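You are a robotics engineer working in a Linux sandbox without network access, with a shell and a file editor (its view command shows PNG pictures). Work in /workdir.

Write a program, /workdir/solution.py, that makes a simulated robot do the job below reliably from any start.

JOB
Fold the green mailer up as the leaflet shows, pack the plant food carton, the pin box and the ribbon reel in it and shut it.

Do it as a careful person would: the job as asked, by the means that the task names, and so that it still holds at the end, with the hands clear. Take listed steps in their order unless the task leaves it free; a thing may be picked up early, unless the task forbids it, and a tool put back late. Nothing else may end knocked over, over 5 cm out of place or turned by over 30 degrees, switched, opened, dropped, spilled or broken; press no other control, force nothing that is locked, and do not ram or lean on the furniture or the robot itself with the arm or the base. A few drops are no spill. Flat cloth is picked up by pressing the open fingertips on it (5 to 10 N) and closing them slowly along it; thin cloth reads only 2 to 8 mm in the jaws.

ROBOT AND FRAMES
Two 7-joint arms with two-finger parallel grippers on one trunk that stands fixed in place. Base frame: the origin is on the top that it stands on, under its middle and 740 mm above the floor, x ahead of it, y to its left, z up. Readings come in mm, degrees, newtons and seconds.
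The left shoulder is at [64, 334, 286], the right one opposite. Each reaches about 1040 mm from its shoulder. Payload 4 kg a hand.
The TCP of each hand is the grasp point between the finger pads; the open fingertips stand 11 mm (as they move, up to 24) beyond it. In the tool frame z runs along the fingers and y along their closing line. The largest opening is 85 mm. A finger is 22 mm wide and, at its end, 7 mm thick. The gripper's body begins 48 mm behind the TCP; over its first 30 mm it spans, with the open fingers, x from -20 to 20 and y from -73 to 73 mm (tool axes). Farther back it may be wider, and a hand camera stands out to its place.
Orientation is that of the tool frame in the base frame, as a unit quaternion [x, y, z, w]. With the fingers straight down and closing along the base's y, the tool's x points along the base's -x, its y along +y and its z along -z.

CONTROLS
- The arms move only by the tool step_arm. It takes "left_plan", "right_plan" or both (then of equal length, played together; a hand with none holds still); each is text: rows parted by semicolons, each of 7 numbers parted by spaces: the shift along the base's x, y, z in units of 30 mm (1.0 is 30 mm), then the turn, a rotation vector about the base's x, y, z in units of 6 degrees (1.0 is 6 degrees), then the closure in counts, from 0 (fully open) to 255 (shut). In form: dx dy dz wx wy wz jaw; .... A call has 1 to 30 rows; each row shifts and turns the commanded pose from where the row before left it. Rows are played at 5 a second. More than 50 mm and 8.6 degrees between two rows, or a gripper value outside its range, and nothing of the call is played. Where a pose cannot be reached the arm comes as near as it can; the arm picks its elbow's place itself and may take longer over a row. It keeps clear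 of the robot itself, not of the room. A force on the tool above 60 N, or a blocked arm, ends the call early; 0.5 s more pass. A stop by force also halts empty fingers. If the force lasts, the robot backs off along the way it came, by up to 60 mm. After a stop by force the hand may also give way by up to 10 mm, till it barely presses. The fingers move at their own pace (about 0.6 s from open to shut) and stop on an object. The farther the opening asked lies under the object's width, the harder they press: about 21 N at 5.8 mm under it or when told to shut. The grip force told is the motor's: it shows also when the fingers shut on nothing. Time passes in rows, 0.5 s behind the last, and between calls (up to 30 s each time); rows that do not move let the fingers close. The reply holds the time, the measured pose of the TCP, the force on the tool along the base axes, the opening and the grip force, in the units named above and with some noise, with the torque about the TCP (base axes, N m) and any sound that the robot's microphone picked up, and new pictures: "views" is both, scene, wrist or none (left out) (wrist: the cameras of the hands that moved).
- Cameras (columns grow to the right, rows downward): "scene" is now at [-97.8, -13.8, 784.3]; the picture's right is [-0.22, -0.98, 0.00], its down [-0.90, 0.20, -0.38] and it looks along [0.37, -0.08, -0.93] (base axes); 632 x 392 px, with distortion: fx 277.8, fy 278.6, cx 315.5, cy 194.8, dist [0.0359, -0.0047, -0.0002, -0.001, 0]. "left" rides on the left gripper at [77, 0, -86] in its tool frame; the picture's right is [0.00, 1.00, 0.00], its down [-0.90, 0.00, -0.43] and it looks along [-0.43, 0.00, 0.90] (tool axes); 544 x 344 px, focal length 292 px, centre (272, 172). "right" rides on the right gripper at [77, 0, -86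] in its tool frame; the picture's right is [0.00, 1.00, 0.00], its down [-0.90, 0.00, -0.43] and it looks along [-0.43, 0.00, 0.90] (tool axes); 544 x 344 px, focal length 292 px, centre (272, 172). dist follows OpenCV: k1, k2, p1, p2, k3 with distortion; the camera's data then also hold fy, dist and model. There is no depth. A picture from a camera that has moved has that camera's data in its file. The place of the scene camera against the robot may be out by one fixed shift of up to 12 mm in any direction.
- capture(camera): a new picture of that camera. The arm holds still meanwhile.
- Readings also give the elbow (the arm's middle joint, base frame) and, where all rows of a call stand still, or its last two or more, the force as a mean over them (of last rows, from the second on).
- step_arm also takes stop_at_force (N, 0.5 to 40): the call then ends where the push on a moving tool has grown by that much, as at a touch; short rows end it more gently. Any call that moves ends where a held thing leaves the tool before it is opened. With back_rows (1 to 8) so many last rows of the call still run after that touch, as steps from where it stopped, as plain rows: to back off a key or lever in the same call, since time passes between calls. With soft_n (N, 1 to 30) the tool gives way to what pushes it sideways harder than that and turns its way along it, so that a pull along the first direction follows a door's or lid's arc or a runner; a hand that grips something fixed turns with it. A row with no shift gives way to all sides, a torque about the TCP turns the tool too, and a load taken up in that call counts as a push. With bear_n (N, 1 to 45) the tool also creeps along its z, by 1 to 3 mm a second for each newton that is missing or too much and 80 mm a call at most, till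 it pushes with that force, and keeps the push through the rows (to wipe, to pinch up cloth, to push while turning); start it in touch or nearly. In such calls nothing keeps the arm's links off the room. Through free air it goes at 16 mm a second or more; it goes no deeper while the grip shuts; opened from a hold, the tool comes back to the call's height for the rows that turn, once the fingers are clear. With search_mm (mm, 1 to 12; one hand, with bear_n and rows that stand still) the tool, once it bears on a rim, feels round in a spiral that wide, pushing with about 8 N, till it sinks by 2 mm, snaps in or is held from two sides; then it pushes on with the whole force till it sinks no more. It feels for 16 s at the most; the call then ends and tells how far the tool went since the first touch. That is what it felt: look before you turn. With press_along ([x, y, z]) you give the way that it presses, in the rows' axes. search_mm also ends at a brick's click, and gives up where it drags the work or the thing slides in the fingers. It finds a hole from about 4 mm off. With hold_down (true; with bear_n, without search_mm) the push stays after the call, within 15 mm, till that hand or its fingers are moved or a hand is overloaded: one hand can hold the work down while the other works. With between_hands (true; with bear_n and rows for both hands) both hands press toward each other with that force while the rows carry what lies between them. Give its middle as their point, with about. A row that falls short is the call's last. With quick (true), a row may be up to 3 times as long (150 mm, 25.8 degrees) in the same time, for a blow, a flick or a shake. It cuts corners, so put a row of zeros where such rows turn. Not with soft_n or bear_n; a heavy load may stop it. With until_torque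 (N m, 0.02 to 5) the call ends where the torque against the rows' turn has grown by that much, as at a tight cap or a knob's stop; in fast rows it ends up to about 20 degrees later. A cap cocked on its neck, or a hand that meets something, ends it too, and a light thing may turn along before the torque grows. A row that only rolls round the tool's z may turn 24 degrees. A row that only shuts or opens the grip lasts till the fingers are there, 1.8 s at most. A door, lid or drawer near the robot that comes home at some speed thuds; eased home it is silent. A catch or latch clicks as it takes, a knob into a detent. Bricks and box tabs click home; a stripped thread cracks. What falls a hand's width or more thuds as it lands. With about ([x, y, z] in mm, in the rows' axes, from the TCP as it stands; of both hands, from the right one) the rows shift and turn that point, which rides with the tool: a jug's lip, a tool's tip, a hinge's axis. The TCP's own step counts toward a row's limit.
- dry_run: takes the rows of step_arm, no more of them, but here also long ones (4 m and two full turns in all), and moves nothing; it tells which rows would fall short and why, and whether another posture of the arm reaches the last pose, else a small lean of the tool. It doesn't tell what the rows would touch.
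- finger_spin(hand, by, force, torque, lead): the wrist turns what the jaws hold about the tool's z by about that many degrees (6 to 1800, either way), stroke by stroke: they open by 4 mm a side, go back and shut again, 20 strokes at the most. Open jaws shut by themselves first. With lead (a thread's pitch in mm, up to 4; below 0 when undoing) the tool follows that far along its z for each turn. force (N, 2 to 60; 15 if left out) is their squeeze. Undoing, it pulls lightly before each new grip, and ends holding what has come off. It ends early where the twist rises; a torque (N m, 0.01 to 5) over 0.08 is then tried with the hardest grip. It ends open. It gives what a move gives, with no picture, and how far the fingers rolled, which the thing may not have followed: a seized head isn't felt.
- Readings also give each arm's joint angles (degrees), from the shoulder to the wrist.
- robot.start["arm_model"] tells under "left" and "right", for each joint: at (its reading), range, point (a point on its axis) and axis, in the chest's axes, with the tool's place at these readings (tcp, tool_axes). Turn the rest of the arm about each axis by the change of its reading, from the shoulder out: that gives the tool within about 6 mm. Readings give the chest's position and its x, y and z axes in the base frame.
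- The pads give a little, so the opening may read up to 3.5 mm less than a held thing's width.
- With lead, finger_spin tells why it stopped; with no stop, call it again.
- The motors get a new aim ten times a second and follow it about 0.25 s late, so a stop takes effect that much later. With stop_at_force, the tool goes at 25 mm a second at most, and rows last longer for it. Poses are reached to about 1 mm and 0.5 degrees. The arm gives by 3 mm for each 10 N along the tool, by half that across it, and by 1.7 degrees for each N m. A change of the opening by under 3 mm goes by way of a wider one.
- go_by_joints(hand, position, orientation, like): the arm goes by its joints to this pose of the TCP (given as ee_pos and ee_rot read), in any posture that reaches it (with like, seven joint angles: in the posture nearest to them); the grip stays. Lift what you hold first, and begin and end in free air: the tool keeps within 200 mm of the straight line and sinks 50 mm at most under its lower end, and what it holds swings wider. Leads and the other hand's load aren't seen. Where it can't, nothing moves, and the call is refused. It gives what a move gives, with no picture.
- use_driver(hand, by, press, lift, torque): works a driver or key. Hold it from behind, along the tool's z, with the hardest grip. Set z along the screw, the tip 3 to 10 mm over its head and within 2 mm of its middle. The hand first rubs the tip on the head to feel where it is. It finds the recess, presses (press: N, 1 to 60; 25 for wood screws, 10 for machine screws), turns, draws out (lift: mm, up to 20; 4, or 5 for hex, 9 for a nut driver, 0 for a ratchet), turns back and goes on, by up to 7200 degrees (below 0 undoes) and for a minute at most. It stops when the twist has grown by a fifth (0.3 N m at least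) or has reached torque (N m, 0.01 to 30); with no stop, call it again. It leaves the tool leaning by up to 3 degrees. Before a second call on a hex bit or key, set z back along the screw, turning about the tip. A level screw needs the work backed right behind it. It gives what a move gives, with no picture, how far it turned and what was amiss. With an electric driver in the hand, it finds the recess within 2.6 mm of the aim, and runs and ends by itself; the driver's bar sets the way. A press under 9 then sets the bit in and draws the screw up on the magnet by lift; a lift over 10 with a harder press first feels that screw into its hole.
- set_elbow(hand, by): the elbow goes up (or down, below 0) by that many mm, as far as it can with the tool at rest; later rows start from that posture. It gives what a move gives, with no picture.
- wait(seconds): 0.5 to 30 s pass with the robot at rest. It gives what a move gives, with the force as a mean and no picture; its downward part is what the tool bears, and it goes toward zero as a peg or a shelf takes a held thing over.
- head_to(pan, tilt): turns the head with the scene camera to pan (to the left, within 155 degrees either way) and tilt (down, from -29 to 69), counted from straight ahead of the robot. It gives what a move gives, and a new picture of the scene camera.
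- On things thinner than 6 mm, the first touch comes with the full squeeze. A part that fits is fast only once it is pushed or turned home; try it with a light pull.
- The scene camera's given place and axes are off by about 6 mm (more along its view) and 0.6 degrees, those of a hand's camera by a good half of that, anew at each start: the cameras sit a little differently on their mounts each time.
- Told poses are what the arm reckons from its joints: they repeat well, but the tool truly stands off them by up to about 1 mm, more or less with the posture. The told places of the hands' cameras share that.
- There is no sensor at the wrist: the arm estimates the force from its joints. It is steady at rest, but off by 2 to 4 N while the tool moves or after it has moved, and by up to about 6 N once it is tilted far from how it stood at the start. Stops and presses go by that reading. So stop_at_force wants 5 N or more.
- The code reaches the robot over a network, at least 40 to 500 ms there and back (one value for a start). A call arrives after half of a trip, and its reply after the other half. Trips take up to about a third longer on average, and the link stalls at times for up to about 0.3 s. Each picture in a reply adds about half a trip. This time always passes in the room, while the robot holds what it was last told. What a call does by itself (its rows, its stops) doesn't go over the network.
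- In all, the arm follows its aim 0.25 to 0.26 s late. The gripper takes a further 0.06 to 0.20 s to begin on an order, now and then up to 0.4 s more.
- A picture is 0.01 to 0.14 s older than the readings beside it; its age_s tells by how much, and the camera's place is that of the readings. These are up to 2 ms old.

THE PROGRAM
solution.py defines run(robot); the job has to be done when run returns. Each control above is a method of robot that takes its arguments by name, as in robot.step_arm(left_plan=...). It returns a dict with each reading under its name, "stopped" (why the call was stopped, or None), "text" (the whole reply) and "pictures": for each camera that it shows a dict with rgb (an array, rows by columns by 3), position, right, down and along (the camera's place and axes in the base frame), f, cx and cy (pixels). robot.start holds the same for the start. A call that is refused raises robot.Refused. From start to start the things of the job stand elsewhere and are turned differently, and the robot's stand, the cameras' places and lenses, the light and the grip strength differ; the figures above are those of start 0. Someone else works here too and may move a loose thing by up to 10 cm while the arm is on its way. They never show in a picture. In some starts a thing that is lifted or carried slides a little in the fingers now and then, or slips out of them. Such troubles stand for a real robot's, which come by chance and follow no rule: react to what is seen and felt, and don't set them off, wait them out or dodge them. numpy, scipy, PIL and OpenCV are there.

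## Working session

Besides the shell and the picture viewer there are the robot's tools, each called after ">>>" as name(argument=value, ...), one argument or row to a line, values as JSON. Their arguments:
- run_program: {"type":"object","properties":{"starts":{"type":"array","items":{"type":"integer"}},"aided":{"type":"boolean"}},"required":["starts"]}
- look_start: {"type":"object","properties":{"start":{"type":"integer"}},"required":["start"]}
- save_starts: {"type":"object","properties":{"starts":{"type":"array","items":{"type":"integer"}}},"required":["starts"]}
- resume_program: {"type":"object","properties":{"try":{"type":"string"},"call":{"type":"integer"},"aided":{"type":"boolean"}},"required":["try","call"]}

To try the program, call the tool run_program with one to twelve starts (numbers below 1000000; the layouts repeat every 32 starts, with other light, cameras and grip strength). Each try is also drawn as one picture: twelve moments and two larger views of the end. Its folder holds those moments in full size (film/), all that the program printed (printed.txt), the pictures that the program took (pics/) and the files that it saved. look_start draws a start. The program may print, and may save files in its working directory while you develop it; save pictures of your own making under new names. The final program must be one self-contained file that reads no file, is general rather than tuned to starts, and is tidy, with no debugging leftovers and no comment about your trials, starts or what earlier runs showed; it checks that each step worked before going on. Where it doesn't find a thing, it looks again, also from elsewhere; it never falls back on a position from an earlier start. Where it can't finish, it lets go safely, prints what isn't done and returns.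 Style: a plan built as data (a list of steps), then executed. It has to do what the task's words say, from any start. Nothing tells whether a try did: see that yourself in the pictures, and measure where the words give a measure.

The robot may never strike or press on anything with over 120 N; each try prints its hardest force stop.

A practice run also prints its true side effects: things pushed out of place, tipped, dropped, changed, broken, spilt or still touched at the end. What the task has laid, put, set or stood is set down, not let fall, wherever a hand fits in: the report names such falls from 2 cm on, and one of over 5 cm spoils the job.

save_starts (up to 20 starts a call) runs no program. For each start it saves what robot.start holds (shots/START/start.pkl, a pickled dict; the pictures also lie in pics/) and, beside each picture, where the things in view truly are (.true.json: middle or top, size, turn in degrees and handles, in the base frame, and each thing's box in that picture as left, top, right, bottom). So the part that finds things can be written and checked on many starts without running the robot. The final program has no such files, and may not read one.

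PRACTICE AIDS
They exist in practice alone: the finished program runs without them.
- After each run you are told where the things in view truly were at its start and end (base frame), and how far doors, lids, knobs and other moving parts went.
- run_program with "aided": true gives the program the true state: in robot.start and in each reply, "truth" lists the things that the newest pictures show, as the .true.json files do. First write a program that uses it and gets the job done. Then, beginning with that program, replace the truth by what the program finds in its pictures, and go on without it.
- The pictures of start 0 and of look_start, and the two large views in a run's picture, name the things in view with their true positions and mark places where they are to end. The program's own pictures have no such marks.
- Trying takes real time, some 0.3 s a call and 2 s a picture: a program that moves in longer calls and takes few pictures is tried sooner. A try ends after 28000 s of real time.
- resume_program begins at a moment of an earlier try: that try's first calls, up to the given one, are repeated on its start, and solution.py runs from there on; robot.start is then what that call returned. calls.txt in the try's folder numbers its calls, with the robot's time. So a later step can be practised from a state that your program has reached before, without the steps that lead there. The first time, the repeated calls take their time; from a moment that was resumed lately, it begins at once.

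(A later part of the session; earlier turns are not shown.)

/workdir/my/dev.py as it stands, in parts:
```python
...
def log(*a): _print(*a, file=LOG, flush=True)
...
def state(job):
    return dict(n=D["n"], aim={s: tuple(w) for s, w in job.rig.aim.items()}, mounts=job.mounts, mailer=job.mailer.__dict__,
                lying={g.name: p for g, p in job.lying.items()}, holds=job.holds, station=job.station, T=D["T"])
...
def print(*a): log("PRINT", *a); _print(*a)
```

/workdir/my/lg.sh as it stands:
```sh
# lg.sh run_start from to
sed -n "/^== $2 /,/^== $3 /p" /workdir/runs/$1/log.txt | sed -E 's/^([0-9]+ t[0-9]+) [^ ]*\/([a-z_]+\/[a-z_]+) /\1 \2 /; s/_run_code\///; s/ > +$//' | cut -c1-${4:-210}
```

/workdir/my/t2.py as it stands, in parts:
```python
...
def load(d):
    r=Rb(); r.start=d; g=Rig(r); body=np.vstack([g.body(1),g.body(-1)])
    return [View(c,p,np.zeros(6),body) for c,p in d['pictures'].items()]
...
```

>>> run_program(
  starts=[10,23,21,26,19,0,2,14,15,25,3,6],
  aided=true,
)

```text
start 10: the program ran to its end; ended at 412 s after 216 calls; force stops 0; side effects: none; picture: runs/051_start10/film.png
truly, at the start (base frame, mm): green mailer middle [128.0, 156.0, 2.0], turned -78.0 degrees; plant food carton middle [315.0, 410.0, 8.0], turned 126.0 degrees; green mailer inside top [132.0, 157.0, 3.0], turned -78.0 degrees; pin box middle [138.0, -167.0, 8.0], turned -108.0 degrees; ribbon reel middle [288.0, -129.0, 8.0], turned 87.0 degrees; green mailer right lid wing middle [327.0, 88.0, 2.0], turned to 0.0 degrees (shut 90.0, open 0.0); leaflet middle [565.0, 136.0, 133.0], turned -107.0 degrees; green mailer right back ear middle [240.0, 62.0, 2.0], turned to 0.0 degrees (shut 90.0, open 0.0); envelope box middle [620.0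, 600.0, 40.0], turned -96.0 degrees; green mailer right inner wall middle [171.0, -43.0, 2.0], turned to 0.0 degrees (shut 90.0, open 0.0); green mailer lid middle [305.0, 194.0, 2.0], turned to -0.0 degrees (shut 90.0, open 0.0); green mailer right wall top middle [163.0, -6.0, 2.0], turned to 0.0 degrees (shut 90.0, open 0.0); green mailer left lid wing middle [282.0, 299.0, 2.0], turned to 0.0 degrees (shut 90.0, open 0.0); green mailer tuck flap middle [389.0, 212.0, 2.0], turned to -0.0 degrees (shut 90.0, open 0.0); green mailer right outer wall middle [155.0, 31.0, 2.0], turned to -0.0 degrees (shut 90.0, open 0.0); green mailer back wall middle [218.0, 175.0, 2.0], turned to -0.0 degrees (shut 90.0, open 0.0)
truly, at the end (base frame, mm): green mailer middle [335.0, -145.0, 2.0], turned 81.0 degrees; plant food carton middle [315.0, 410.0, 8.0], turned 126.0 degrees; green mailer inside top [331.0, -145.0, 3.0], turned 81.0 degrees; pin box middle [463.0, -190.0, 8.0], turned 180.0 degrees; ribbon reel middle [460.0, -310.0, 8.0], turned 107.0 degrees; green mailer left inner wall middle [303.0, -341.0, 18.0], turned to 29.3 degrees (shut 90.0, open 0.0); green mailer left front ear middle [354.0, -239.0, 36.0], turned to 92.1 degrees (shut 90.0, open 0.0); green mailer left wall top middle [308.0, -309.0, 2.0], turned to 0.1 degrees (shut 90.0, open 0.0); envelope box middle [620.0, 600.0, 40.0], turned -96.0 degrees; green mailer left outer wall middle [314.0, -272.0, 2.0], turned to 0.0 degrees (shut 90.0, open 0.0); green mailer left back ear middle [255.0, -224.0, 42.0], turned to 89.3 degrees (shut 90.0, open 0.0); tape roll middle [610.0, -300.0, 24.0], turned -90.0 degrees; green mailer left lid wing middle [168.0, -227.0, 81.0], turned to 0.4 degrees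 (shut 90.0, open 0.0)
truly, parts that move: green mailer right lid wing turns from 90 (shut) to 0 (open) degrees: 0 at the start, -1.5 to 0.3 on the way, -1.5 at the end; green mailer right back ear turns from 90 (shut) to 0 (open) degrees: 0 at the start, 0 to 159.4 on the way, 79.9 at the end; green mailer right inner wall turns from 90 (shut) to 0 (open) degrees: 0 at the start, 0 to 64.2 on the way, 28.7 at the end; green mailer lid turns from 90 (shut) to 0 (open) degrees: -0 at the start, -0.2 to 0.1 on the way, -0.2 at the end; green mailer right wall top turns from 90 (shut) to 0 (open) degrees: 0 at the start, 0 to 4.8 on the way, 0 at the end; green mailer left lid wing turns from 90 (shut) to 0 (open) degrees: 0 at the start, 0 to 0.4 on the way, 0.4 at the end; green mailer tuck flap turns from 90 (shut) to 0 (open) degrees: -0 at the start, -0 to 0.2 on the way, 0.1 at the end; green mailer right outer wall turns from 90 (shut) to 0 (open) degrees: -0 at the start, -0.1 to 0.3 on the way, 0.2 at the end
fold the back wall up: the fingers missed the raised ear
fold the back wall up: the mailer does not look as it should
fold the back wall up: the mailer does not look as it should
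fold the back wall up: the mailer does not look as it should
Not done: fold the back wall up

start 23: the program ran to its end; ended at 415 s after 199 calls; force stops 0; side effects: none; picture: runs/051_start23/film.png
truly, at the start (base frame, mm): green mailer middle [215.0, -272.0, 2.0], turned 81.0 degrees; plant food carton middle [35.0, -595.0, 8.0], turned -53.0 degrees; green mailer inside top [211.0, -272.0, 3.0], turned 81.0 degrees; pin box middle [242.0, 74.0, 8.0], turned -21.0 degrees; ribbon reel middle [38.0, 94.0, 8.0], turned 107.0 degrees; green mailer right inner wall middle [246.0, -72.0, 2.0], turned to 0.0 degrees (shut 90.0, open 0.0); green mailer right front ear middle [321.0, -172.0, 2.0], turned to -0.0 degrees (shut 90.0, open 0.0); green mailer right wall top middle [240.0, -108.0, 2.0], turned to 0.0 degrees (shut 90.0, open 0.0); green mailer right outer wall middle [235.0, -146.0, 2.0], turned to -0.0 degrees (shut 90.0, open 0.0); green mailer left front ear middle [285.0, -400.0, 2.0], turned to -0.0 degrees (shut 90.0, open 0.0); green mailer right back ear middle [144.0, -145.0, 2.0], turned to 0.0 degrees (shut 90.0, open 0.0); green mailer front wall middle [304.0, -286.0, 2.0], turned to 0.0 degrees (shut 90.0, open 0.0); green mailer left outer wall middle [195.0, -399.0, 2.0], turned to -0.0 degrees (shut 90.0, open 0.0); green mailer back wall middle [125.0, -258.0, 2.0], turned to -0.0 degrees (shut 90.0, open 0.0); green mailer right lid wing middle [53.0, -138.0, 2.0], turned to 0.0 degrees (shut 90.0, open 0.0)
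truly, at the end (base frame, mm): green mailer middle [330.0, -150.0, 36.0], turned 82.0 degrees; plant food carton middle [35.0, -595.0, 8.0], turned -53.0 degrees; green mailer inside top [326.0, -149.0, 35.0], turned 82.0 degrees; pin box middle [281.0, 320.0, 8.0], turned -100.0 degrees; ribbon reel middle [310.0, 199.0, 8.0], turned 96.0 degrees; green mailer left inner wall middle [294.0, -346.0, 49.0], turned to 27.2 degrees (shut 90.0, open 0.0); green mailer left front ear middle [325.0, -239.0, 87.0], turned to 91.8 degrees (shut 90.0, open 0.0); green mailer left wall top middle [308.0, -314.0, 37.0], turned to -0.1 degrees (shut 90.0, open 0.0); green mailer left outer wall middle [313.0, -276.0, 36.0], turned to 0.2 degrees (shut 90.0, open 0.0); green mailer front wall middle [358.0, -153.0, 100.0], turned to 81.7 degrees (shut 90.0, open 0.0); green mailer left back ear middle [240.0, -230.0, 27.0], turned to 86.8 degrees (shut 90.0, open 0.0)
truly, parts that move: green mailer right inner wall turns from 90 (shut) to 0 (open) degrees: 0 at the start, 0 to 60.7 on the way, 27 at the end; green mailer right front ear turns from 90 (shut) to 0 (open) degrees: -0 at the start, -22.5 to 160.2 on the way, 92.6 at the end; green mailer right wall top turns from 90 (shut) to 0 (open) degrees: 0 at the start, -0.2 to 7 on the way, 0.7 at the end; green mailer right outer wall turns from 90 (shut) to 0 (open) degrees: -0 at the start, -0.1 to 0.1 on the way, 0.1 at the end; green mailer left front ear turns from 90 (shut) to 0 (open) degrees: -0 at the start, -22.5 to 160.1 on the way, 91.8 at the end; green mailer right back ear turns from 90 (shut) to 0 (open) degrees: 0 at the start, 0 to 160.1 on the way, 92.1 at the end; green mailer front wall turns from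 90 (shut) to 0 (open) degrees: 0 at the start, 0 to 144.7 on the way, 81.7 at the end; green mailer left outer wall turns from 90 (shut) to 0 (open) degrees: -0 at the start, -0.1 to 0.3 on the way, 0.2 at the end
fold the back wall up: the fingers missed the raised ear
fold the back wall up: the mailer does not look as it should
fold the back wall up: the mailer does not look as it should
fold the back wall up: the mailer does not look as it should
Not done: fold the back wall up

start 21: the program ran to its end; ended at 858 s after 456 calls; force stops 0; side effects: none; picture: runs/051_start21/film.png
truly, at the start (base frame, mm): green mailer middle [210.0, -434.0, 2.0], turned -59.0 degrees; plant food carton middle [138.0, -96.0, 8.0], turned 14.0 degrees; pin box middle [460.0, -675.0, 8.0], turned -77.0 degrees; ribbon reel middle [518.0, -433.0, 8.0], turned 64.0 degrees; leaflet middle [572.0, -96.0, 133.0], turned -47.0 degrees; green mailer right inner wall middle [315.0, -607.0, 2.0], turned to 0.0 degrees (shut 90.0, open 0.0); green mailer right back ear middle [346.0, -485.0, 2.0], turned to 0.0 degrees (shut 90.0, open 0.0); green mailer right wall top middle [296.0, -575.0, 2.0], turned to 0.0 degrees (shut 90.0, open 0.0); green mailer right outer wall middle [276.0, -543.0, 2.0], turned to -0.0 degrees (shut 90.0, open 0.0); green mailer right lid wing middle [420.0, -432.0, 2.0], turned to 0.0 degrees (shut 90.0, open 0.0); green mailer back wall middle [288.0, -386.0, 2.0], turned to -0.0 degrees (shut 90.0, open 0.0); green mailer lid middle [364.0, -340.0, 2.0], turned to -0.0 degrees (shut 90.0, open 0.0); green mailer tuck flap middle [437.0, -295.0, 2.0], turned to -0.0 degrees (shut 90.0, open 0.0); green mailer left lid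 wing middle [308.0, -248.0, 2.0], turned to 0.0 degrees (shut 90.0, open 0.0)
truly, at the end (base frame, mm): green mailer middle [243.0, 31.0, 2.0], turned 89.0 degrees; green mailer right wall top middle [244.0, 121.0, 71.0], turned to 88.6 degrees (shut 90.0, open 0.0); envelope box middle [226.0, 297.0, 40.0], turned -51.0 degrees; green mailer right front ear middle [279.0, 120.0, 37.0], turned to 89.5 degrees (shut 90.0, open 0.0); green mailer right lid wing middle [235.0, 109.0, 45.0], turned to 98.0 degrees (shut 90.0, open 0.0); green mailer right outer wall middle [244.0, 124.0, 36.0], turned to 89.6 degrees (shut 90.0, open 0.0); green mailer right inner wall middle [244.0, 117.0, 37.0], turned to 90.8 degrees (shut 90.0, open 0.0); green mailer lid middle [235.0, 31.0, 70.0], turned to 95.9 degrees (shut 90.0, open 0.0); green mailer tuck flap middle [293.0, 30.0, 39.0], turned to 82.6 degrees (shut 90.0, open 0.0); green mailer front wall middle [303.0, 30.0, 36.0], turned to 84.4 degrees (shut 90.0, open 0.0); green mailer back wall middle [183.0, 31.0, 36.0], turned to 84.2 degrees (shut 90.0, open 0.0); green mailer left wall top middle [242.0, -60.0, 71.0], turned to 89.5 degrees (shut 90.0, open 0.0); green mailer left lid wing middle [233.0, -48.0, 45.0], turned to 97.9 degrees (shut 90.0, open 0.0)
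truly, parts that move: green mailer right inner wall turns from 90 (shut) to 0 (open) degrees: 0 at the start, 0 to 125.8 on the way, 90.8 at the end; green mailer right back ear turns from 90 (shut) to 0 (open) degrees: 0 at the start, 0 to 159.6 on the way, 89.5 at the end; green mailer right wall top turns from 90 (shut) to 0 (open) degrees: 0 at the start, -1.7 to 92.1 on the way, 88.6 at the end; green mailer right outer wall turns from 90 (shut) to 0 (open) degrees: -0 at the start, -0.1 to 90.5 on the way, 89.6 at the end; green mailer right lid wing turns from 90 (shut) to 0 (open) degrees: 0 at the start, -0.5 to 172 on the way, 98 at the end; green mailer back wall turns from 90 (shut) to 0 (open) degrees: -0 at the start, -0 to 90.5 on the way, 84.2 at the end; green mailer lid turns from 90 (shut) to 0 (open) degrees: -0 at the start, -14.4 to 95.9 on the way, 95.9 at the end; green mailer tuck flap turns from 90 (shut) to 0 (open) degrees: -0 at the start, -0 to 108.2 on the way, 82.6 at the end
fold the back wall up: the fingers missed the raised ear

start 26: the program ran to its end; ended at 633 s after 413 calls; force stops 3, the hardest at 100 N; side effects: sample bench stock was pushed out of place; picture: runs/051_start26/film.png
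truly, at the start (base frame, mm): green mailer middle [203.0, -443.0, 2.0], turned -65.0 degrees; plant food carton middle [15.0, -127.0, 8.0], turned -122.0 degrees; pin box middle [519.0, -592.0, 8.0], turned 4.0 degrees; ribbon reel middle [521.0, -448.0, 8.0], turned 144.0 degrees; leaflet middle [551.0, -139.0, 133.0], turned -43.0 degrees; green mailer right back ear middle [333.0, -508.0, 2.0], turned to 0.0 degrees (shut 90.0, open 0.0); green mailer right inner wall middle [290.0, -626.0, 2.0], turned to 0.0 degrees (shut 90.0, open 0.0); green mailer right wall top middle [274.0, -593.0, 2.0], turned to 0.0 degrees (shut 90.0, open 0.0); green mailer right lid wing middle [412.0, -463.0, 2.0], turned to 0.0 degrees (shut 90.0, open 0.0); green mailer right outer wall middle [257.0, -558.0, 2.0], turned to -0.0 degrees (shut 90.0, open 0.0); green mailer left lid wing middle [320.0, -268.0, 2.0], turned to 0.0 degrees (shut 90.0, open 0.0); green mailer tuck flap middle [443.0, -329.0, 2.0], turned to -0.0 degrees (shut 90.0, open 0.0); green mailer back wall middle [285.0, -404.0, 2.0], turned to -0.0 degrees (shut 90.0, open 0.0); green mailer lid middle [366.0, -365.0, 2.0], turned to -0.0 degrees (shut 90.0, open 0.0); green mailer left back ear middle [234.0, -300.0, 2.0], turned to 0.0 degrees (shut 90.0, open 0.0)
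truly, at the end (base frame, mm): green mailer middle [241.0, 30.0, 2.0], turned 90.0 degrees; plant food carton middle [243.0, 30.0, 11.0], turned 0.0 degrees; green mailer inside top [237.0, 30.0, 3.0], turned 90.0 degrees; ribbon reel middle [505.0, -733.0, 8.0], turned 23.0 degrees; green mailer tuck flap middle [163.0, 30.0, 210.0], turned to 0.2 degrees (shut 90.0, open 0.0); green mailer right lid wing middle [171.0, 137.0, 125.0], turned to -1.1 degrees (shut 90.0, open 0.0); green mailer right wall top middle [241.0, 120.0, 71.0], turned to 90.0 degrees (shut 90.0, open 0.0); envelope box middle [226.0, 297.0, 40.0], turned -51.0 degrees; green mailer lid middle [172.0, 30.0, 125.0], turned to -0.2 degrees (shut 90.0, open 0.0); green mailer right outer wall middle [241.0, 124.0, 36.0], turned to 89.6 degrees (shut 90.0, open 0.0); green mailer right inner wall middle [241.0, 117.0, 37.0], turned to 89.4 degrees (shut 90.0, open 0.0); green mailer front wall middle [300.0, 30.0, 36.0], turned to 86.4 degrees (shut 90.0, open 0.0); green mailer back wall middle [181.0, 30.0, 36.0], turned to 84.3 degrees (shut 90.0, open 0.0); green mailer left lid wing middle [173.0, -78.0, 125.0], turned to 0.4 degrees (shut 90.0, open 0.0); green mailer left wall top middle [242.0, -60.0, 71.0], turned to 89.8 degrees (shut 90.0, open 0.0)
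truly, parts that move: green mailer right back ear turns from 90 (shut) to 0 (open) degrees: 0 at the start, 0 to 159.3 on the way, 89.5 at the end; green mailer right inner wall turns from 90 (shut) to 0 (open) degrees: 0 at the start, 0 to 126.2 on the way, 89.4 at the end; green mailer right wall top turns from 90 (shut) to 0 (open) degrees: 0 at the start, 0 to 94 on the way, 90 at the end; green mailer right lid wing turns from 90 (shut) to 0 (open) degrees: 0 at the start, -1.2 to 0.5 on the way, -1.1 at the end; green mailer right outer wall turns from 90 (shut) to 0 (open) degrees: -0 at the start, -0.1 to 90.4 on the way, 89.6 at the end; green mailer left lid wing turns from 90 (shut) to 0 (open) degrees: 0 at the start, 0 to 0.4 on the way, 0.4 at the end; green mailer tuck flap turns from 90 (shut) to 0 (open) degrees: -0 at the start, -0 to 0.3 on the way, 0.2 at the end; green mailer back wall turns from 90 (shut) to 0 (open) degrees: -0 at the start, -0.1 to 89.2 on the way, 84.3 at the end
fold the first front ear in: stopped in row 5 (right hand): the force on the tool passed its limit at 60 N (the readings are from after the stop); the commanded pose is now the measured one
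fold the first front ear in: stopped in row 4 (right hand): the force on the tool passed its limit at 100 N (the readings are from after the stop); the commanded pose is now the measured one
fold the first front ear in: stopped in row 4 (right hand): the force on the tool passed its limit at 72 N (the readings are from after the stop); the commanded pose is now the measured one
pack the pin box: the pin box is nowhere to be seen
pack the pin box: the pin box is nowhere to be seen
pack the pin box: the pin box is nowhere to be seen
pack the pin box: the pin box is nowhere to be seen
Not done: pack the pin box

start 19: the program ran to its end; ended at 648 s after 408 calls; force stops 1, the hardest at 60 N; side effects: none; picture: runs/051_start19/film.png
truly, at the start (base frame, mm): green mailer middle [177.0, -71.0, 2.0], turned 125.0 degrees; plant food carton middle [50.0, -564.0, 8.0], turned 22.0 degrees; green mailer inside top [174.0, -74.0, 3.0], turned 125.0 degrees; pin box middle [245.0, 139.0, 8.0], turned 158.0 degrees; ribbon reel middle [23.0, 200.0, 8.0], turned 80.0 degrees; green mailer left front ear middle [317.0, -114.0, 2.0], turned to -0.0 degrees (shut 90.0, open 0.0); green mailer front wall middle [252.0, -19.0, 2.0], turned to 0.0 degrees (shut 90.0, open 0.0); green mailer left outer wall middle [251.0, -176.0, 2.0], turned to -0.0 degrees (shut 90.0, open 0.0); green mailer left wall top middle [272.0, -207.0, 2.0], turned to 0.0 degrees (shut 90.0, open 0.0); green mailer left inner wall middle [294.0, -238.0, 2.0], turned to 0.0 degrees (shut 90.0, open 0.0); green mailer right front ear middle [185.0, 74.0, 2.0], turned to -0.0 degrees (shut 90.0, open 0.0); green mailer left back ear middle [170.0, -217.0, 2.0], turned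 to 0.0 degrees (shut 90.0, open 0.0); green mailer back wall middle [103.0, -123.0, 2.0], turned to -0.0 degrees (shut 90.0, open 0.0); green mailer right outer wall middle [104.0, 34.0, 2.0], turned to -0.0 degrees (shut 90.0, open 0.0)
truly, at the end (base frame, mm): green mailer middle [242.0, 31.0, 2.0], turned 92.0 degrees
truly, parts that move: green mailer left front ear turns from 90 (shut) to 0 (open) degrees: -0 at the start, -25.3 to 159.5 on the way, 89.5 at the end; green mailer front wall turns from 90 (shut) to 0 (open) degrees: 0 at the start, 0 to 145.7 on the way, 86.1 at the end; green mailer left outer wall turns from 90 (shut) to 0 (open) degrees: -0 at the start, -0.1 to 90.5 on the way, 89.6 at the end; green mailer left wall top turns from 90 (shut) to 0 (open) degrees: 0 at the start, 0 to 91.8 on the way, 89.5 at the end; green mailer left inner wall turns from 90 (shut) to 0 (open) degrees: 0 at the start, 0 to 126 on the way, 89.9 at the end; green mailer right front ear turns from 90 (shut) to 0 (open) degrees: -0 at the start, -25.3 to 161.6 on the way, 89.5 at the end; green mailer left back ear turns from 90 (shut) to 0 (open) degrees: 0 at the start, 0 to 159.3 on the way, 89.5 at the end; green mailer back wall turns from 90 (shut) to 0 (open) degrees: -0 at the start, -0.1 to 89.7 on the way, 84.5 at the end
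roll the first side wall in: stopped in row 2 (left hand): the force on the tool passed its limit at 60 N (the readings are from after the stop); the commanded pose is now the measured one

start 0: the program ran to its end; ended at 351 s after 200 calls; force stops 0; side effects: none; picture: runs/051_start0/film.png
truly, at the start (base frame, mm): green mailer middle [242.0, -137.0, 2.0], turned 128.0 degrees; plant food carton middle [234.0, -528.0, 8.0], turned -173.0 degrees; green mailer inside top [239.0, -140.0, 3.0], turned 128.0 degrees; pin box middle [308.0, 91.0, 8.0], turned -49.0 degrees; ribbon reel middle [144.0, 170.0, 8.0], turned 125.0 degrees; green mailer front wall middle [313.0, -81.0, 2.0], turned to 0.0 degrees (shut 90.0, open 0.0); green mailer right front ear middle [241.0, 9.0, 2.0], turned to -0.0 degrees (shut 90.0, open 0.0); green mailer left front ear middle [384.0, -172.0, 2.0], turned to -0.0 degrees (shut 90.0, open 0.0); green mailer left inner wall middle [368.0, -297.0, 2.0], turned to 0.0 degrees (shut 90.0, open 0.0); green mailer right outer wall middle [163.0, -36.0, 2.0], turned to -0.0 degrees (shut 90.0, open 0.0); green mailer left wall top middle [345.0, -267.0, 2.0], turned to 0.0 degrees (shut 90.0, open 0.0); green mailer left outer wall middle [321.0, -238.0, 2.0], turned to -0.0 degrees (shut 90.0, open 0.0); green mailer right wall top middle [139.0, -7.0, 2.0], turned to 0.0 degrees (shut 90.0, open 0.0); green mailer right inner wall middle [116.0, 23.0, 2.0], turned to 0.0 degrees (shut 90.0, open 0.0); green mailer left back ear middle [243.0, -283.0, 2.0], turned to 0.0 degrees (shut 90.0, open 0.0); green mailer back wall middle [170.0, -193.0, 2.0], turned to -0.0 degrees (shut 90.0, open 0.0)
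truly, at the end (base frame, mm): green mailer middle [329.0, -147.0, 36.0], turned 80.0 degrees; plant food carton middle [234.0, -528.0, 8.0], turned -173.0 degrees; green mailer inside top [325.0, -146.0, 35.0], turned 80.0 degrees; pin box middle [339.0, 379.0, 8.0], turned 20.0 degrees; ribbon reel middle [338.0, 261.0, 8.0], turned 105.0 degrees; green mailer left inner wall middle [286.0, -341.0, 50.0], turned to 29.1 degrees (shut 90.0, open 0.0); green mailer left front ear middle [322.0, -236.0, 88.0], turned to 90.6 degrees (shut 90.0, open 0.0); green mailer left wall top middle [301.0, -310.0, 36.0], turned to 0.1 degrees (shut 90.0, open 0.0); green mailer left outer wall middle [308.0, -273.0, 36.0], turned to 0.2 degrees (shut 90.0, open 0.0); green mailer front wall middle [358.0, -151.0, 100.0], turned to 80.4 degrees (shut 90.0, open 0.0)
truly, parts that move: green mailer front wall turns from 90 (shut) to 0 (open) degrees: 0 at the start, 0 to 145.4 on the way, 80.4 at the end; green mailer right front ear turns from 90 (shut) to 0 (open) degrees: -0 at the start, -24.4 to 160.2 on the way, 91.4 at the end; green mailer left front ear turns from 90 (shut) to 0 (open) degrees: -0 at the start, -24.4 to 159 on the way, 90.6 at the end; green mailer left inner wall turns from 90 (shut) to 0 (open) degrees: 0 at the start, 0 to 66 on the way, 29.1 at the end; green mailer right outer wall turns from 90 (shut) to 0 (open) degrees: -0 at the start, -0.1 to 0.5 on the way, 0.5 at the end; green mailer left wall top turns from 90 (shut) to 0 (open) degrees: 0 at the start, 0 to 2.8 on the way, 0.1 at the end; green mailer left outer wall turns from 90 (shut) to 0 (open) degrees: -0 at the start, -0.1 to 0.2 on the way, 0.2 at the end; green mailer right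 wall top turns from 90 (shut) to 0 (open) degrees: 0 at the start, 0 to 4.9 on the way, -0 at the end
fold the back wall up: the fingers missed the raised ear
fold the back wall up: the mailer does not look as it should
fold the back wall up: the mailer does not look as it should
fold the back wall up: the mailer does not look as it should
Not done: fold the back wall up

start 2: the program ran to its end; ended at 720 s after 402 calls; force stops 0; side effects: none; picture: runs/051_start2/film.png
truly, at the start (base frame, mm): green mailer middle [226.0, -25.0, 2.0], turned 108.0 degrees; plant food carton middle [264.0, -346.0, 8.0], turned 118.0 degrees; green mailer inside top [223.0, -26.0, 3.0], turned 108.0 degrees; pin box middle [206.0, 395.0, 8.0], turned 125.0 degrees; ribbon reel middle [217.0, 263.0, 8.0], turned 122.0 degrees; green mailer left front ear middle [347.0, -108.0, 2.0], turned to -0.0 degrees (shut 90.0, open 0.0); green mailer front wall middle [313.0, 3.0, 2.0], turned to 0.0 degrees (shut 90.0, open 0.0); green mailer left outer wall middle [265.0, -147.0, 2.0], turned to -0.0 degrees (shut 90.0, open 0.0); green mailer left wall top middle [276.0, -183.0, 2.0], turned to 0.0 degrees (shut 90.0, open 0.0); green mailer left inner wall middle [288.0, -218.0, 2.0], turned to 0.0 degrees (shut 90.0, open 0.0); green mailer right front ear middle [277.0, 112.0, 2.0], turned to -0.0 degrees (shut 90.0, open 0.0); green mailer left back ear middle [176.0, -161.0, 2.0], turned to 0.0 degrees (shut 90.0, open 0.0); green mailer back wall middle [139.0, -52.0, 2.0], turned to -0.0 degrees (shut 90.0, open 0.0); green mailer right inner wall middle [165.0, 169.0, 2.0], turned to 0.0 degrees (shut 90.0, open 0.0); green mailer right wall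 top middle [176.0, 133.0, 2.0], turned to 0.0 degrees (shut 90.0, open 0.0); green mailer right outer wall middle [188.0, 97.0, 2.0], turned to -0.0 degrees (shut 90.0, open 0.0)
truly, at the end (base frame, mm): green mailer middle [238.0, 29.0, 2.0], turned 88.0 degrees
truly, parts that move: green mailer left front ear turns from 90 (shut) to 0 (open) degrees: -0 at the start, -24.7 to 159.4 on the way, 89.5 at the end; green mailer front wall turns from 90 (shut) to 0 (open) degrees: 0 at the start, 0 to 145.5 on the way, 86.2 at the end; green mailer left outer wall turns from 90 (shut) to 0 (open) degrees: -0 at the start, -0.1 to 90.4 on the way, 89.6 at the end; green mailer left wall top turns from 90 (shut) to 0 (open) degrees: 0 at the start, 0 to 92.3 on the way, 90.5 at the end; green mailer left inner wall turns from 90 (shut) to 0 (open) degrees: 0 at the start, 0 to 125.7 on the way, 88.9 at the end; green mailer right front ear turns from 90 (shut) to 0 (open) degrees: -0 at the start, -24.7 to 160.3 on the way, 89.5 at the end; green mailer left back ear turns from 90 (shut) to 0 (open) degrees: 0 at the start, 0 to 159.4 on the way, 89.5 at the end; green mailer back wall turns from 90 (shut) to 0 (open) degrees: -0 at the start, -0 to 88.4 on the way, 84.7 at the end

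start 14: the program ran to its end; ended at 394 s after 230 calls; force stops 0; side effects: none; picture: runs/051_start14/film.png
truly, at the start (base frame, mm): green mailer middle [108.0, 141.0, 2.0], turned -89.0 degrees; plant food carton middle [284.0, 470.0, 8.0], turned 74.0 degrees; green mailer inside top [112.0, 141.0, 3.0], turned -89.0 degrees; pin box middle [126.0, -207.0, 8.0], turned -147.0 degrees; ribbon reel middle [279.0, -46.0, 8.0], turned -79.0 degrees; envelope box middle [620.0, 600.0, 40.0], turned -96.0 degrees; leaflet middle [580.0, 71.0, 133.0], turned -100.0 degrees; green mailer right lid wing middle [290.0, 36.0, 2.0], turned to 0.0 degrees (shut 90.0, open 0.0); green mailer tuck flap middle [374.0, 145.0, 2.0], turned to -0.0 degrees (shut 90.0, open 0.0); green mailer lid middle [289.0, 144.0, 2.0], turned to -0.0 degrees (shut 90.0, open 0.0); green mailer right back ear middle [199.0, 27.0, 2.0], turned to 0.0 degrees (shut 90.0, open 0.0); green mailer back wall middle [199.0, 143.0, 2.0], turned to -0.0 degrees (shut 90.0, open 0.0); green mailer left lid wing middle [287.0, 251.0, 2.0], turned to 0.0 degrees (shut 90.0, open 0.0); green mailer right outer wall middle [110.0, 13.0, 2.0], turned to -0.0 degrees (shut 90.0, open 0.0); green mailer right wall top middle [110.0, -24.0, 2.0], turned to 0.0 degrees (shut 90.0, open 0.0); green mailer right inner wall middle [111.0, -62.0, 2.0], turned to 0.0 degrees (shut 90.0, open 0.0)
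truly, at the end (base frame, mm): green mailer middle [324.0, -138.0, 36.0], turned 87.0 degrees; plant food carton middle [284.0, 470.0, 8.0], turned 74.0 degrees; green mailer inside top [319.0, -137.0, 35.0], turned 87.0 degrees; pin box middle [461.0, -255.0, 8.0], turned -80.0 degrees; ribbon reel middle [425.0, -370.0, 8.0], turned -79.0 degrees; green mailer left inner wall middle [304.0, -336.0, 49.0], turned to 28.6 degrees (shut 90.0, open 0.0); green mailer left front ear middle [327.0, -227.0, 87.0], turned to 91.3 degrees (shut 90.0, open 0.0); green mailer left wall top middle [316.0, -303.0, 36.0], turned to 0.1 degrees (shut 90.0, open 0.0); green mailer left outer wall middle [318.0, -266.0, 36.0], turned to 0.1 degrees (shut 90.0, open 0.0); green mailer front wall middle [353.0, -139.0, 100.0], turned to 80.8 degrees (shut 90.0, open 0.0); envelope box middle [620.0, 600.0, 40.0], turned -96.0 degrees; tape roll middle [610.0, -300.0, 24.0], turned -90.0 degrees
truly, parts that move: green mailer right lid wing turns from 90 (shut) to 0 (open) degrees: 0 at the start, 0 to 0.4 on the way, 0.3 at the end; green mailer tuck flap turns from 90 (shut) to 0 (open) degrees: -0 at the start, -0 to 0.3 on the way, 0.2 at the end; green mailer lid turns from 90 (shut) to 0 (open) degrees: -0 at the start, -0.4 to -0 on the way, -0.4 at the end; green mailer right back ear turns from 90 (shut) to 0 (open) degrees: 0 at the start, 0 to 159.5 on the way, 76.9 at the end; green mailer back wall turns from 90 (shut) to 0 (open) degrees: -0 at the start, -0 to 84.4 on the way, 37.2 at the end; green mailer left lid wing turns from 90 (shut) to 0 (open) degrees: 0 at the start, 0 to 0.6 on the way, 0.5 at the end; green mailer right outer wall turns from 90 (shut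) to 0 (open) degrees: -0 at the start, -0.1 to 0.3 on the way, 0.2 at the end; green mailer right wall top turns from 90 (shut) to 0 (open) degrees: 0 at the start, 0 to 3.2 on the way, 0 at the end
fold the back wall up: the fingers missed the raised ear
fold the back wall up: the mailer does not look as it should
fold the back wall up: the mailer does not look as it should
fold the back wall up: the mailer does not look as it should
Not done: fold the back wall up

start 15: the program ran to its end; ended at 478 s after 234 calls; force stops 0; side effects: none; picture: runs/051_start15/film.png
truly, at the start (base frame, mm): green mailer middle [165.0, 117.0, 2.0], turned -119.0 degrees; plant food carton middle [188.0, 444.0, 8.0], turned 50.0 degrees; green mailer inside top [168.0, 115.0, 3.0], turned -119.0 degrees; pin box middle [36.0, -164.0, 8.0], turned 8.0 degrees; ribbon reel middle [215.0, -169.0, 8.0], turned 179.0 degrees; envelope box middle [620.0, 600.0, 40.0], turned -96.0 degrees; green mailer tuck flap middle [398.0, -12.0, 2.0], turned to -0.0 degrees (shut 90.0, open 0.0); green mailer lid middle [323.0, 30.0, 2.0], turned to -0.0 degrees (shut 90.0, open 0.0); green mailer left lid wing middle [375.0, 124.0, 2.0], turned to 0.0 degrees (shut 90.0, open 0.0); green mailer right lid wing middle [271.0, -65.0, 2.0], turned to 0.0 degrees (shut 90.0, open 0.0); green mailer back wall middle [245.0, 73.0, 2.0], turned to -0.0 degrees (shut 90.0, open 0.0); green mailer left back ear middle [299.0, 174.0, 2.0], turned to 0.0 degrees (shut 90.0, open 0.0); green mailer right back ear middle [188.0, -27.0, 2.0], turned to 0.0 degrees (shut 90.0, open 0.0); leaflet middle [533.0, 245.0, 133.0], turned -79.0 degrees; green mailer left outer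 wall middle [227.0, 229.0, 2.0], turned to -0.0 degrees (shut 90.0, open 0.0); green mailer right outer wall middle [103.0, 5.0, 2.0], turned to -0.0 degrees (shut 90.0, open 0.0)
truly, at the end (base frame, mm): green mailer middle [309.0, -137.0, 26.0], turned 88.0 degrees; plant food carton middle [188.0, 444.0, 8.0], turned 50.0 degrees; green mailer inside top [305.0, -137.0, 25.0], turned 88.0 degrees; pin box middle [459.0, -158.0, 8.0], turned -60.0 degrees; ribbon reel middle [459.0, -281.0, 8.0], turned -161.0 degrees; green mailer left inner wall middle [296.0, -335.0, 41.0], turned to 29.4 degrees (shut 90.0, open 0.0); leaflet middle [534.0, 246.0, 133.0], turned -79.0 degrees; green mailer left front ear middle [323.0, -226.0, 73.0], turned to 91.8 degrees (shut 90.0, open 0.0); green mailer left wall top middle [304.0, -303.0, 26.0], turned to 0.1 degrees (shut 90.0, open 0.0); green mailer left outer wall middle [305.0, -265.0, 26.0], turned to 0.0 degrees (shut 90.0, open 0.0); envelope box middle [620.0, 600.0, 40.0], turned -96.0 degrees; green mailer front wall middle [349.0, -138.0, 82.0], turned to 84.2 degrees (shut 90.0, open 0.0); tape roll middle [610.0, -300.0, 24.0], turned -90.0 degrees
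truly, parts that move: green mailer tuck flap turns from 90 (shut) to 0 (open) degrees: -0 at the start, -0 to -0 on the way, -0 at the end; green mailer lid turns from 90 (shut) to 0 (open) degrees: -0 at the start, -1.5 to -0 on the way, -1.5 at the end; green mailer left lid wing turns from 90 (shut) to 0 (open) degrees: 0 at the start, 0 to 0.4 on the way, 0.3 at the end; green mailer right lid wing turns from 90 (shut) to 0 (open) degrees: 0 at the start, 0 to 0.4 on the way, 0.3 at the end; green mailer back wall turns from 90 (shut) to 0 (open) degrees: -0 at the start, -0 to 64.6 on the way, 25.3 at the end; green mailer left back ear turns from 90 (shut) to 0 (open) degrees: 0 at the start, 0 to 159.9 on the way, 88.9 at the end; green mailer right back ear turns from 90 (shut) to 0 (open) degrees: 0 at the start, 0 to 159.6 on the way, 90.2 at the end; green mailer left outer wall turns from 90 (shut) to 0 (open) degrees: -0 at the start, -0.1 to 0.2 on the way, 0 at the end
fold the back wall up: the mailer does not look as it should
fold the back wall up: the mailer does not look as it should
fold the back wall up: the mailer does not look as it should
Not done: fold the back wall up

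start 25: the program ran to its end; ended at 705 s after 400 calls; force stops 0; side effects: none; picture: runs/051_start25/film.png
truly, at the start (base frame, mm): green mailer middle [291.0, 86.0, 2.0], turned 111.0 degrees; plant food carton middle [134.0, -206.0, 8.0], turned 102.0 degrees; green mailer inside top [287.0, 85.0, 3.0], turned 111.0 degrees; pin box middle [342.0, 364.0, 8.0], turned 156.0 degrees; ribbon reel middle [75.0, 231.0, 8.0], turned 146.0 degrees; green mailer left front ear middle [416.0, 11.0, 2.0], turned to -0.0 degrees (shut 90.0, open 0.0); green mailer left outer wall middle [337.0, -33.0, 2.0], turned to -0.0 degrees (shut 90.0, open 0.0); green mailer front wall middle [376.0, 119.0, 2.0], turned to 0.0 degrees (shut 90.0, open 0.0); green mailer left wall top middle [350.0, -69.0, 2.0], turned to 0.0 degrees (shut 90.0, open 0.0); green mailer left inner wall middle [364.0, -103.0, 2.0], turned to 0.0 degrees (shut 90.0, open 0.0); green mailer left back ear middle [249.0, -53.0, 2.0], turned to 0.0 degrees (shut 90.0, open 0.0); green mailer back wall middle [206.0, 54.0, 2.0], turned to -0.0 degrees (shut 90.0, open 0.0); green mailer right front ear middle [334.0, 226.0, 2.0], turned to -0.0 degrees (shut 90.0, open 0.0); green mailer right outer wall middle [245.0, 206.0, 2.0], turned to -0.0 degrees (shut 90.0, open 0.0); green mailer left lid wing middle [161.0, -78.0, 2.0], turned to 0.0 degrees (shut 90.0, open 0.0); green mailer right back ear middle [166.0, 162.0, 2.0], turned to 0.0 degrees (shut 90.0, open 0.0)
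truly, at the end (base frame, mm): green mailer middle [241.0, 30.0, 2.0], turned 90.0 degrees
truly, parts that move: green mailer left front ear turns from 90 (shut) to 0 (open) degrees: -0 at the start, -25.6 to 159.3 on the way, 89.5 at the end; green mailer left outer wall turns from 90 (shut) to 0 (open) degrees: -0 at the start, -0.1 to 90.4 on the way, 89.6 at the end; green mailer front wall turns from 90 (shut) to 0 (open) degrees: 0 at the start, 0 to 145.8 on the way, 86.3 at the end; green mailer left wall top turns from 90 (shut) to 0 (open) degrees: 0 at the start, 0 to 91.4 on the way, 89.8 at the end; green mailer left inner wall turns from 90 (shut) to 0 (open) degrees: 0 at the start, 0 to 124.4 on the way, 89.7 at the end; green mailer left back ear turns from 90 (shut) to 0 (open) degrees: 0 at the start, 0 to 161 on the way, 89.5 at the end; green mailer back wall turns from 90 (shut) to 0 (open) degrees: -0 at the start, -0.1 to 90.9 on the way, 85 at the end; green mailer right front ear turns from 90 (shut) to 0 (open) degrees: -0 at the start, -25.6 to 160.2 on the way, 89.5 at the end

start 3: the program ran to its end; ended at 358 s after 202 calls; force stops 0; side effects: none; picture: runs/051_start3/film.png
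truly, at the start (base frame, mm): green mailer middle [254.0, -255.0, 2.0], turned 96.0 degrees; plant food carton middle [80.0, -550.0, 8.0], turned 147.0 degrees; green mailer inside top [250.0, -255.0, 3.0], turned 96.0 degrees; pin box middle [266.0, 106.0, 8.0], turned -128.0 degrees; ribbon reel middle [22.0, 128.0, 8.0], turned -20.0 degrees; green mailer left front ear middle [356.0, -360.0, 2.0], turned to -0.0 degrees (shut 90.0, open 0.0); green mailer left inner wall middle [276.0, -457.0, 2.0], turned to 0.0 degrees (shut 90.0, open 0.0); green mailer left wall top middle [272.0, -420.0, 2.0], turned to 0.0 degrees (shut 90.0, open 0.0); green mailer left outer wall middle [268.0, -382.0, 2.0], turned to -0.0 degrees (shut 90.0, open 0.0); green mailer front wall middle [345.0, -245.0, 2.0], turned to -0.0 degrees (shut 90.0, open 0.0); green mailer left back ear middle [177.0, -379.0, 2.0], turned to 0.0 degrees (shut 90.0, open 0.0); green mailer right front ear middle [331.0, -131.0, 2.0], turned to -0.0 degrees (shut 90.0, open 0.0); green mailer back wall middle [164.0, -265.0, 2.0], turned to -0.0 degrees (shut 90.0, open 0.0); green mailer right wall top middle [237.0, -90.0, 2.0], turned to 0.0 degrees (shut 90.0, open 0.0); green mailer right inner wall middle [233.0, -53.0, 2.0], turned to 0.0 degrees (shut 90.0, open 0.0); green mailer right outer wall middle [241.0, -128.0, 2.0], turned to -0.0 degrees (shut 90.0, open 0.0)
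truly, at the end (base frame, mm): green mailer middle [331.0, -143.0, 36.0], turned 83.0 degrees; plant food carton middle [80.0, -550.0, 8.0], turned 147.0 degrees; green mailer inside top [327.0, -143.0, 35.0], turned 83.0 degrees; pin box middle [253.0, -583.0, 8.0], turned 120.0 degrees; ribbon reel middle [311.0, 294.0, 8.0], turned 14.0 degrees; green mailer left inner wall middle [296.0, -339.0, 49.0], turned to 27.6 degrees (shut 90.0, open 0.0); green mailer left front ear middle [326.0, -233.0, 88.0], turned to 91.1 degrees (shut 90.0, open 0.0); green mailer left wall top middle [309.0, -307.0, 37.0], turned to -0.0 degrees (shut 90.0, open 0.0); green mailer left outer wall middle [314.0, -270.0, 37.0], turned to 0.3 degrees (shut 90.0, open 0.0); green mailer front wall middle [359.0, -147.0, 101.0], turned to 80.9 degrees (shut 90.0, open 0.0)
truly, parts that move: green mailer left front ear turns from 90 (shut) to 0 (open) degrees: -0 at the start, -24 to 159.8 on the way, 91.1 at the end; green mailer left inner wall turns from 90 (shut) to 0 (open) degrees: 0 at the start, 0 to 63.7 on the way, 27.6 at the end; green mailer left wall top turns from 90 (shut) to 0 (open) degrees: 0 at the start, 0 to 5 on the way, -0 at the end; green mailer left outer wall turns from 90 (shut) to 0 (open) degrees: -0 at the start, -0.1 to 0.3 on the way, 0.3 at the end; green mailer front wall turns from 90 (shut) to 0 (open) degrees: -0 at the start, -0 to 145.3 on the way, 80.9 at the end; green mailer left back ear turns from 90 (shut) to 0 (open) degrees: 0 at the start, 0 to 159.7 on the way, 89.3 at the end; green mailer right front ear turns from 90 (shut) to 0 (open) degrees: -0 at the start, -24 to 161.3 on the way, 92 at the end; green mailer back wall turns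 from 90 (shut) to 0 (open) degrees: -0 at the start, -0 to 85.9 on the way, 38.1 at the end
fold the back wall up: the fingers missed the raised ear
fold the back wall up: the mailer does not look as it should
fold the back wall up: the mailer does not look as it should
fold the back wall up: the mailer does not look as it should
Not done: fold the back wall up

start 6: the program ran to its end; ended at 489 s after 234 calls; force stops 0; side effects: none; picture: runs/051_start6/film.png
truly, at the start (base frame, mm): green mailer middle [99.0, -161.0, 2.0], turned -88.0 degrees; plant food carton middle [53.0, 168.0, 8.0], turned -6.0 degrees; green mailer inside top [103.0, -161.0, 3.0], turned -88.0 degrees; pin box middle [348.0, -404.0, 8.0], turned 152.0 degrees; ribbon reel middle [233.0, -358.0, 8.0], turned -30.0 degrees; tape roll middle [610.0, -600.0, 24.0], turned -90.0 degrees; leaflet middle [554.0, -148.0, 133.0], turned -102.0 degrees; green mailer left lid wing middle [276.0, -48.0, 2.0], turned to 0.0 degrees (shut 90.0, open 0.0); green mailer tuck flap middle [365.0, -152.0, 2.0], turned to -0.0 degrees (shut 90.0, open 0.0); green mailer lid middle [279.0, -155.0, 2.0], turned to -0.0 degrees (shut 90.0, open 0.0); green mailer left back ear middle [185.0, -43.0, 2.0], turned to 0.0 degrees (shut 90.0, open 0.0); green mailer back wall middle [190.0, -158.0, 2.0], turned to -0.0 degrees (shut 90.0, open 0.0); green mailer right lid wing middle [283.0, -263.0, 2.0], turned to 0.0 degrees (shut 90.0, open 0.0); green mailer left outer wall middle [95.0, -33.0, 2.0], turned to -0.0 degrees (shut 90.0, open 0.0); green mailer left wall top middle [93.0, 5.0, 2.0], turned to 0.0 degrees (shut 90.0, open 0.0); green mailer left inner wall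 middle [92.0, 42.0, 2.0], turned to 0.0 degrees (shut 90.0, open 0.0)
truly, at the end (base frame, mm): green mailer middle [329.0, -144.0, 36.0], turned 81.0 degrees; plant food carton middle [342.0, 292.0, 8.0], turned 60.0 degrees; green mailer inside top [324.0, -144.0, 35.0], turned 81.0 degrees; pin box middle [343.0, -461.0, 8.0], turned 160.0 degrees; ribbon reel middle [253.0, -552.0, 8.0], turned -69.0 degrees; green mailer left inner wall middle [289.0, -339.0, 49.0], turned to 29.1 degrees (shut 90.0, open 0.0); green mailer left front ear middle [323.0, -234.0, 88.0], turned to 91.0 degrees (shut 90.0, open 0.0); green mailer left wall top middle [303.0, -308.0, 36.0], turned to 0.1 degrees (shut 90.0, open 0.0); green mailer left outer wall middle [309.0, -271.0, 36.0], turned to 0.1 degrees (shut 90.0, open 0.0); green mailer front wall middle [358.0, -149.0, 100.0], turned to 80.1 degrees (shut 90.0, open 0.0); envelope box middle [620.0, 300.0, 40.0], turned -96.0 degrees; tape roll middle [610.0, -600.0, 24.0], turned -90.0 degrees; leaflet middle [554.0, -148.0, 133.0], turned -102.0 degrees
truly, parts that move: green mailer left lid wing turns from 90 (shut) to 0 (open) degrees: 0 at the start, 0 to 0.5 on the way, 0.4 at the end; green mailer tuck flap turns from 90 (shut) to 0 (open) degrees: -0 at the start, -0 to 0.3 on the way, 0.2 at the end; green mailer lid turns from 90 (shut) to 0 (open) degrees: -0 at the start, -0.1 to 0.3 on the way, -0.1 at the end; green mailer left back ear turns from 90 (shut) to 0 (open) degrees: 0 at the start, 0 to 159.4 on the way, 89.2 at the end; green mailer back wall turns from 90 (shut) to 0 (open) degrees: -0 at the start, -0.3 to 85 on the way, 37.2 at the end; green mailer right lid wing turns from 90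 (shut) to 0 (open) degrees: 0 at the start, -1.2 to 0.3 on the way, -1.2 at the end; green mailer left outer wall turns from 90 (shut) to 0 (open) degrees: -0 at the start, -0.1 to 0.1 on the way, 0.1 at the end; green mailer left wall top turns from 90 (shut) to 0 (open) degrees: 0 at the start, 0 to 4.3 on the way, 0.1 at the end
fold the back wall up: the fingers missed the raised ear
fold the back wall up: the mailer does not look as it should
fold the back wall up: the mailer does not look as it should
fold the back wall up: the mailer does not look as it should
Not done: fold the back wall up
```

```bash
cd /workdir; sh my/lg.sh 051_start0 12 13 190 | head -22;  sh my/lg.sh 051_start15 12 13 190 | head -40; python3 - <<'E'
import glob,re,pickle
for d in sorted(glob.glob('runs/0[45][019]_*')):
    try: A=dict(pickle.load(open(d+'/state.pkl','rb'))['arm'])
    except Exception as e: continue
    o=[]
    for l in open(d+'/log.txt'):
        m=re.match(r'(\d+) t\d+ raise_back_wall/take_hold .*\| (r) .*? w(\d+)',l)
        if m and int(m.group(3))<15:
            n=int(m.group(1)); h='right'; o.append(' '.join(f"{A[k][h+'_grip_width']:.1f}/{A[k][h+'_gripper_force']:.0f}" for k in (n,n+1,n+2))+f" dt{A[n]['clock']-A[n-1]['clock']:.0f} |")
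    print(d[5:],' '.join(o))
E
```

```text
== 12 fold the back wall up (call 163, cpu 11)
164 t290 travel/fly | r (-23,0,112) F(2,2,-1) w50
165 t294 keep_hold/take_hold | r (-23,0,17) F(4,1,-2) w50
166 t296 keep_hold/take_hold | r (-23,0,4) F(2,3,18) w51
167 t298 keep_hold/press | r (-23,0,4) F(1,5,32) w53
168 t299 keep_hold/press | r (-23,0,4) F(1,5,34) w54
169 t301 travel/fly | l (91,143,94) F(0,1,-1) w0 | (r F(1,5,34))
170 t303 raise_back_wall | l (91,132,19) F(0,5,1) w0 | (r F(1,5,34)) >  LBE=89  
171 t307 raise_back_wall | l (90,47,71) F(0,1,8) w0 | (r F(1,3,33)) >  @gre=310,-137,2,89,0 LBE=92 BW=85  
  FIT 0.96 (309,-136,89) err[-1.3, 0.6, 0.2] 
175 t310 raise_back_wall | (l F(0,1,9)) | r (-91,2,89) F(3,0,0) w30
176 t314 raise_back_wall/take_hold | (l F(0,1,9)) | r (-91,26,9) F(1,2,1) w30
177 t322 raise_back_wall/take_hold | (l F(0,2,8)) | r (-91,26,7) F(1,1,2) w3
178 t325 take_hold/let_go | (l F(0,1,9)) | r (-90,1,89) F(3,3,-3) w30
PRINT fold the back wall up: the fingers missed the raised ear
179 t327 recover | l (89,26,140) F(0,0,-2) w10 (10.1 g0) >  @gre=328,-147,33,79,33 LBE=76 BW=38  
180 t329 recover | r (-90,-14,141) F(2,1,-1) w40 >  @gre=329,-147,36,80,37 FW=80  
181 t331 travel/fly | l (135,-46,215) F(-1,0,-1) w85 | r (-136,-45,215) F(2,2,0) w85
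  FIT 0.17 (309,-137,88) err[-19.6, 10.0, 7.9] FW=85/80 BW=92/38 LBE=89/76
  FIT 0.18 (295,-137,80) err[-33.9, 10.2, 0.0] BW=93/38 LBE=90/76
PRINT fold the back wall up: the mailer does not look as it should
185 t333 recover | l (135,-46,219) F(0,1,-1) w85
== 12 fold the back wall up (call 192, cpu 17)
193 t413 travel/fly | r (-23,0,112) F(0,2,1) w50
194 t418 keep_hold/take_hold | r (-24,0,17) F(0,0,0) w50
195 t420 keep_hold/take_hold | r (-23,0,4) F(-1,3,18) w52
196 t421 keep_hold/press | r (-23,0,4) F(-1,5,33) w53
197 t424 travel/fly | l (91,143,94) F(0,0,2) w0 | (r F(-1,4,32))
198 t426 raise_back_wall | l (90,132,19) F(1,7,2) w0 | (r F(-1,5,32)) >  LBE=90  
199 t430 raise_back_wall | l (87,46,73) F(1,3,15) w0 | (r F(-2,1,29)) >  @gre=314,-137,2,88,0 LBE=94 BW=61  
  FIT 0.90 (312,-136,88) err[-1.5, 0.8, -0.3] BW=84/61 LBE=89/94
  FIT 0.90 (312,-136,88) err[-1.5, 0.9, -0.3] BW=84/61 LBE=89/94
203 t434 raise_back_wall | (l F(2,2,16)) | r (-91,2,90) F(0,2,1) w30
204 t438 raise_back_wall/take_hold | (l F(1,2,16)) | r (-91,26,9) F(0,2,0) w30
205 t440 raise_back_wall/take_hold | (l F(1,2,16)) | r (-90,26,7) F(2,1,-1) w3 >  RBE=90  
206 t442 raise_back_wall | l (186,24,136) F(1,1,2) w0
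207 t444 raise_back_wall/press | r (-90,26,7) F(1,2,14) w3
208 t445 raise_back_wall/press | r (-91,25,5) F(-1,1,24) w3 >  BW=64  
209 t446 raise_back_wall/press | r (-90,25,5) F(-1,1,30) w3
210 t448 travel/fly | l (134,-46,215) F(0,1,0) w85 | (r F(-1,0,30)) >  LBE=90  
  FIT 0.86 (313,-137,88) err[-1.1, 0.0, -0.3] 
214 t452 keep_hold/let_go | r (-90,2,89) F(0,0,-1) w30 >  @gre=309,-137,26,88,25 FW=84 BW=25  
215 t454 travel/fly | r (-136,-45,215) F(0,3,0) w85
  FIT 0.48 (314,-137,88) err[4.9, 0.3, 0.3] BW=1/25
  FIT 0.23 (292,-143,85) err[-16.7, -5.6, -3.2] BW=2/25 L=-7/-2 LBE=88/90
PRINT fold the back wall up: the mailer does not look as it should
219 t458 recover | l (135,-46,218) F(1,1,2) w85
220 t459 recover | r (-135,-45,218) F(1,0,0) w85
  FIT 0.47 (314,-137,88) err[4.9, 0.4, 0.3] BW=1/25
  FIT 0.22 (292,-142,85) err[-17.1, -5.3, -3.1] BW=1/25 L=-7/-2 LBE=88/90
PRINT fold the back wall up: the mailer does not look as it should
224 t463 recover | l (135,-46,221) F(1,1,1) w85
225 t464 recover | r (-135,-45,221) F(1,1,-1) w85
226 t465 travel/fly | l (135,-46,215) F(0,1,2) w85 | r (-136,-45,215) F(1,1,0) w85
  FIT 0.47 (314,-137,88) err[4.8, 0.3, 0.3] BW=1/25
  FIT 0.23 (292,-143,85) err[-17.3, -6.0, -3.3] BW=1/25 L=-7/-2 LBE=88/90
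PRINT fold the back wall up: the mailer does not look as it should
FAILED 12 fold the back wall up
230 t469 give_up/recover | l (135,-46,218) F(1,0,1) w85
231 t470 give_up/recover | r (-136,-45,218) F(1,1,0) w85
232 t472 give_up/recover | l (136,-45,221) F(1,1,2) w85
233 t474 give_up/recover | r (-136,-46,221) F(0,1,0) w85
049_start0 
049_start1 
049_start17 
049_start19 
049_start21 
049_start26 
049_start29 
049_start3 
049_start4 
049_start6 
049_start7 
049_start9 
050_start0 
050_start10 
050_start12 
050_start14 
050_start15 
050_start19 
050_start2 
050_start21 
050_start26 
050_start5 
050_start6 
050_start9 
051_start0 
051_start10 
051_start14 
051_start15 
051_start19 
051_start2 
051_start21 
051_start23 
051_start25 
051_start26 
051_start3 
051_start6 
```

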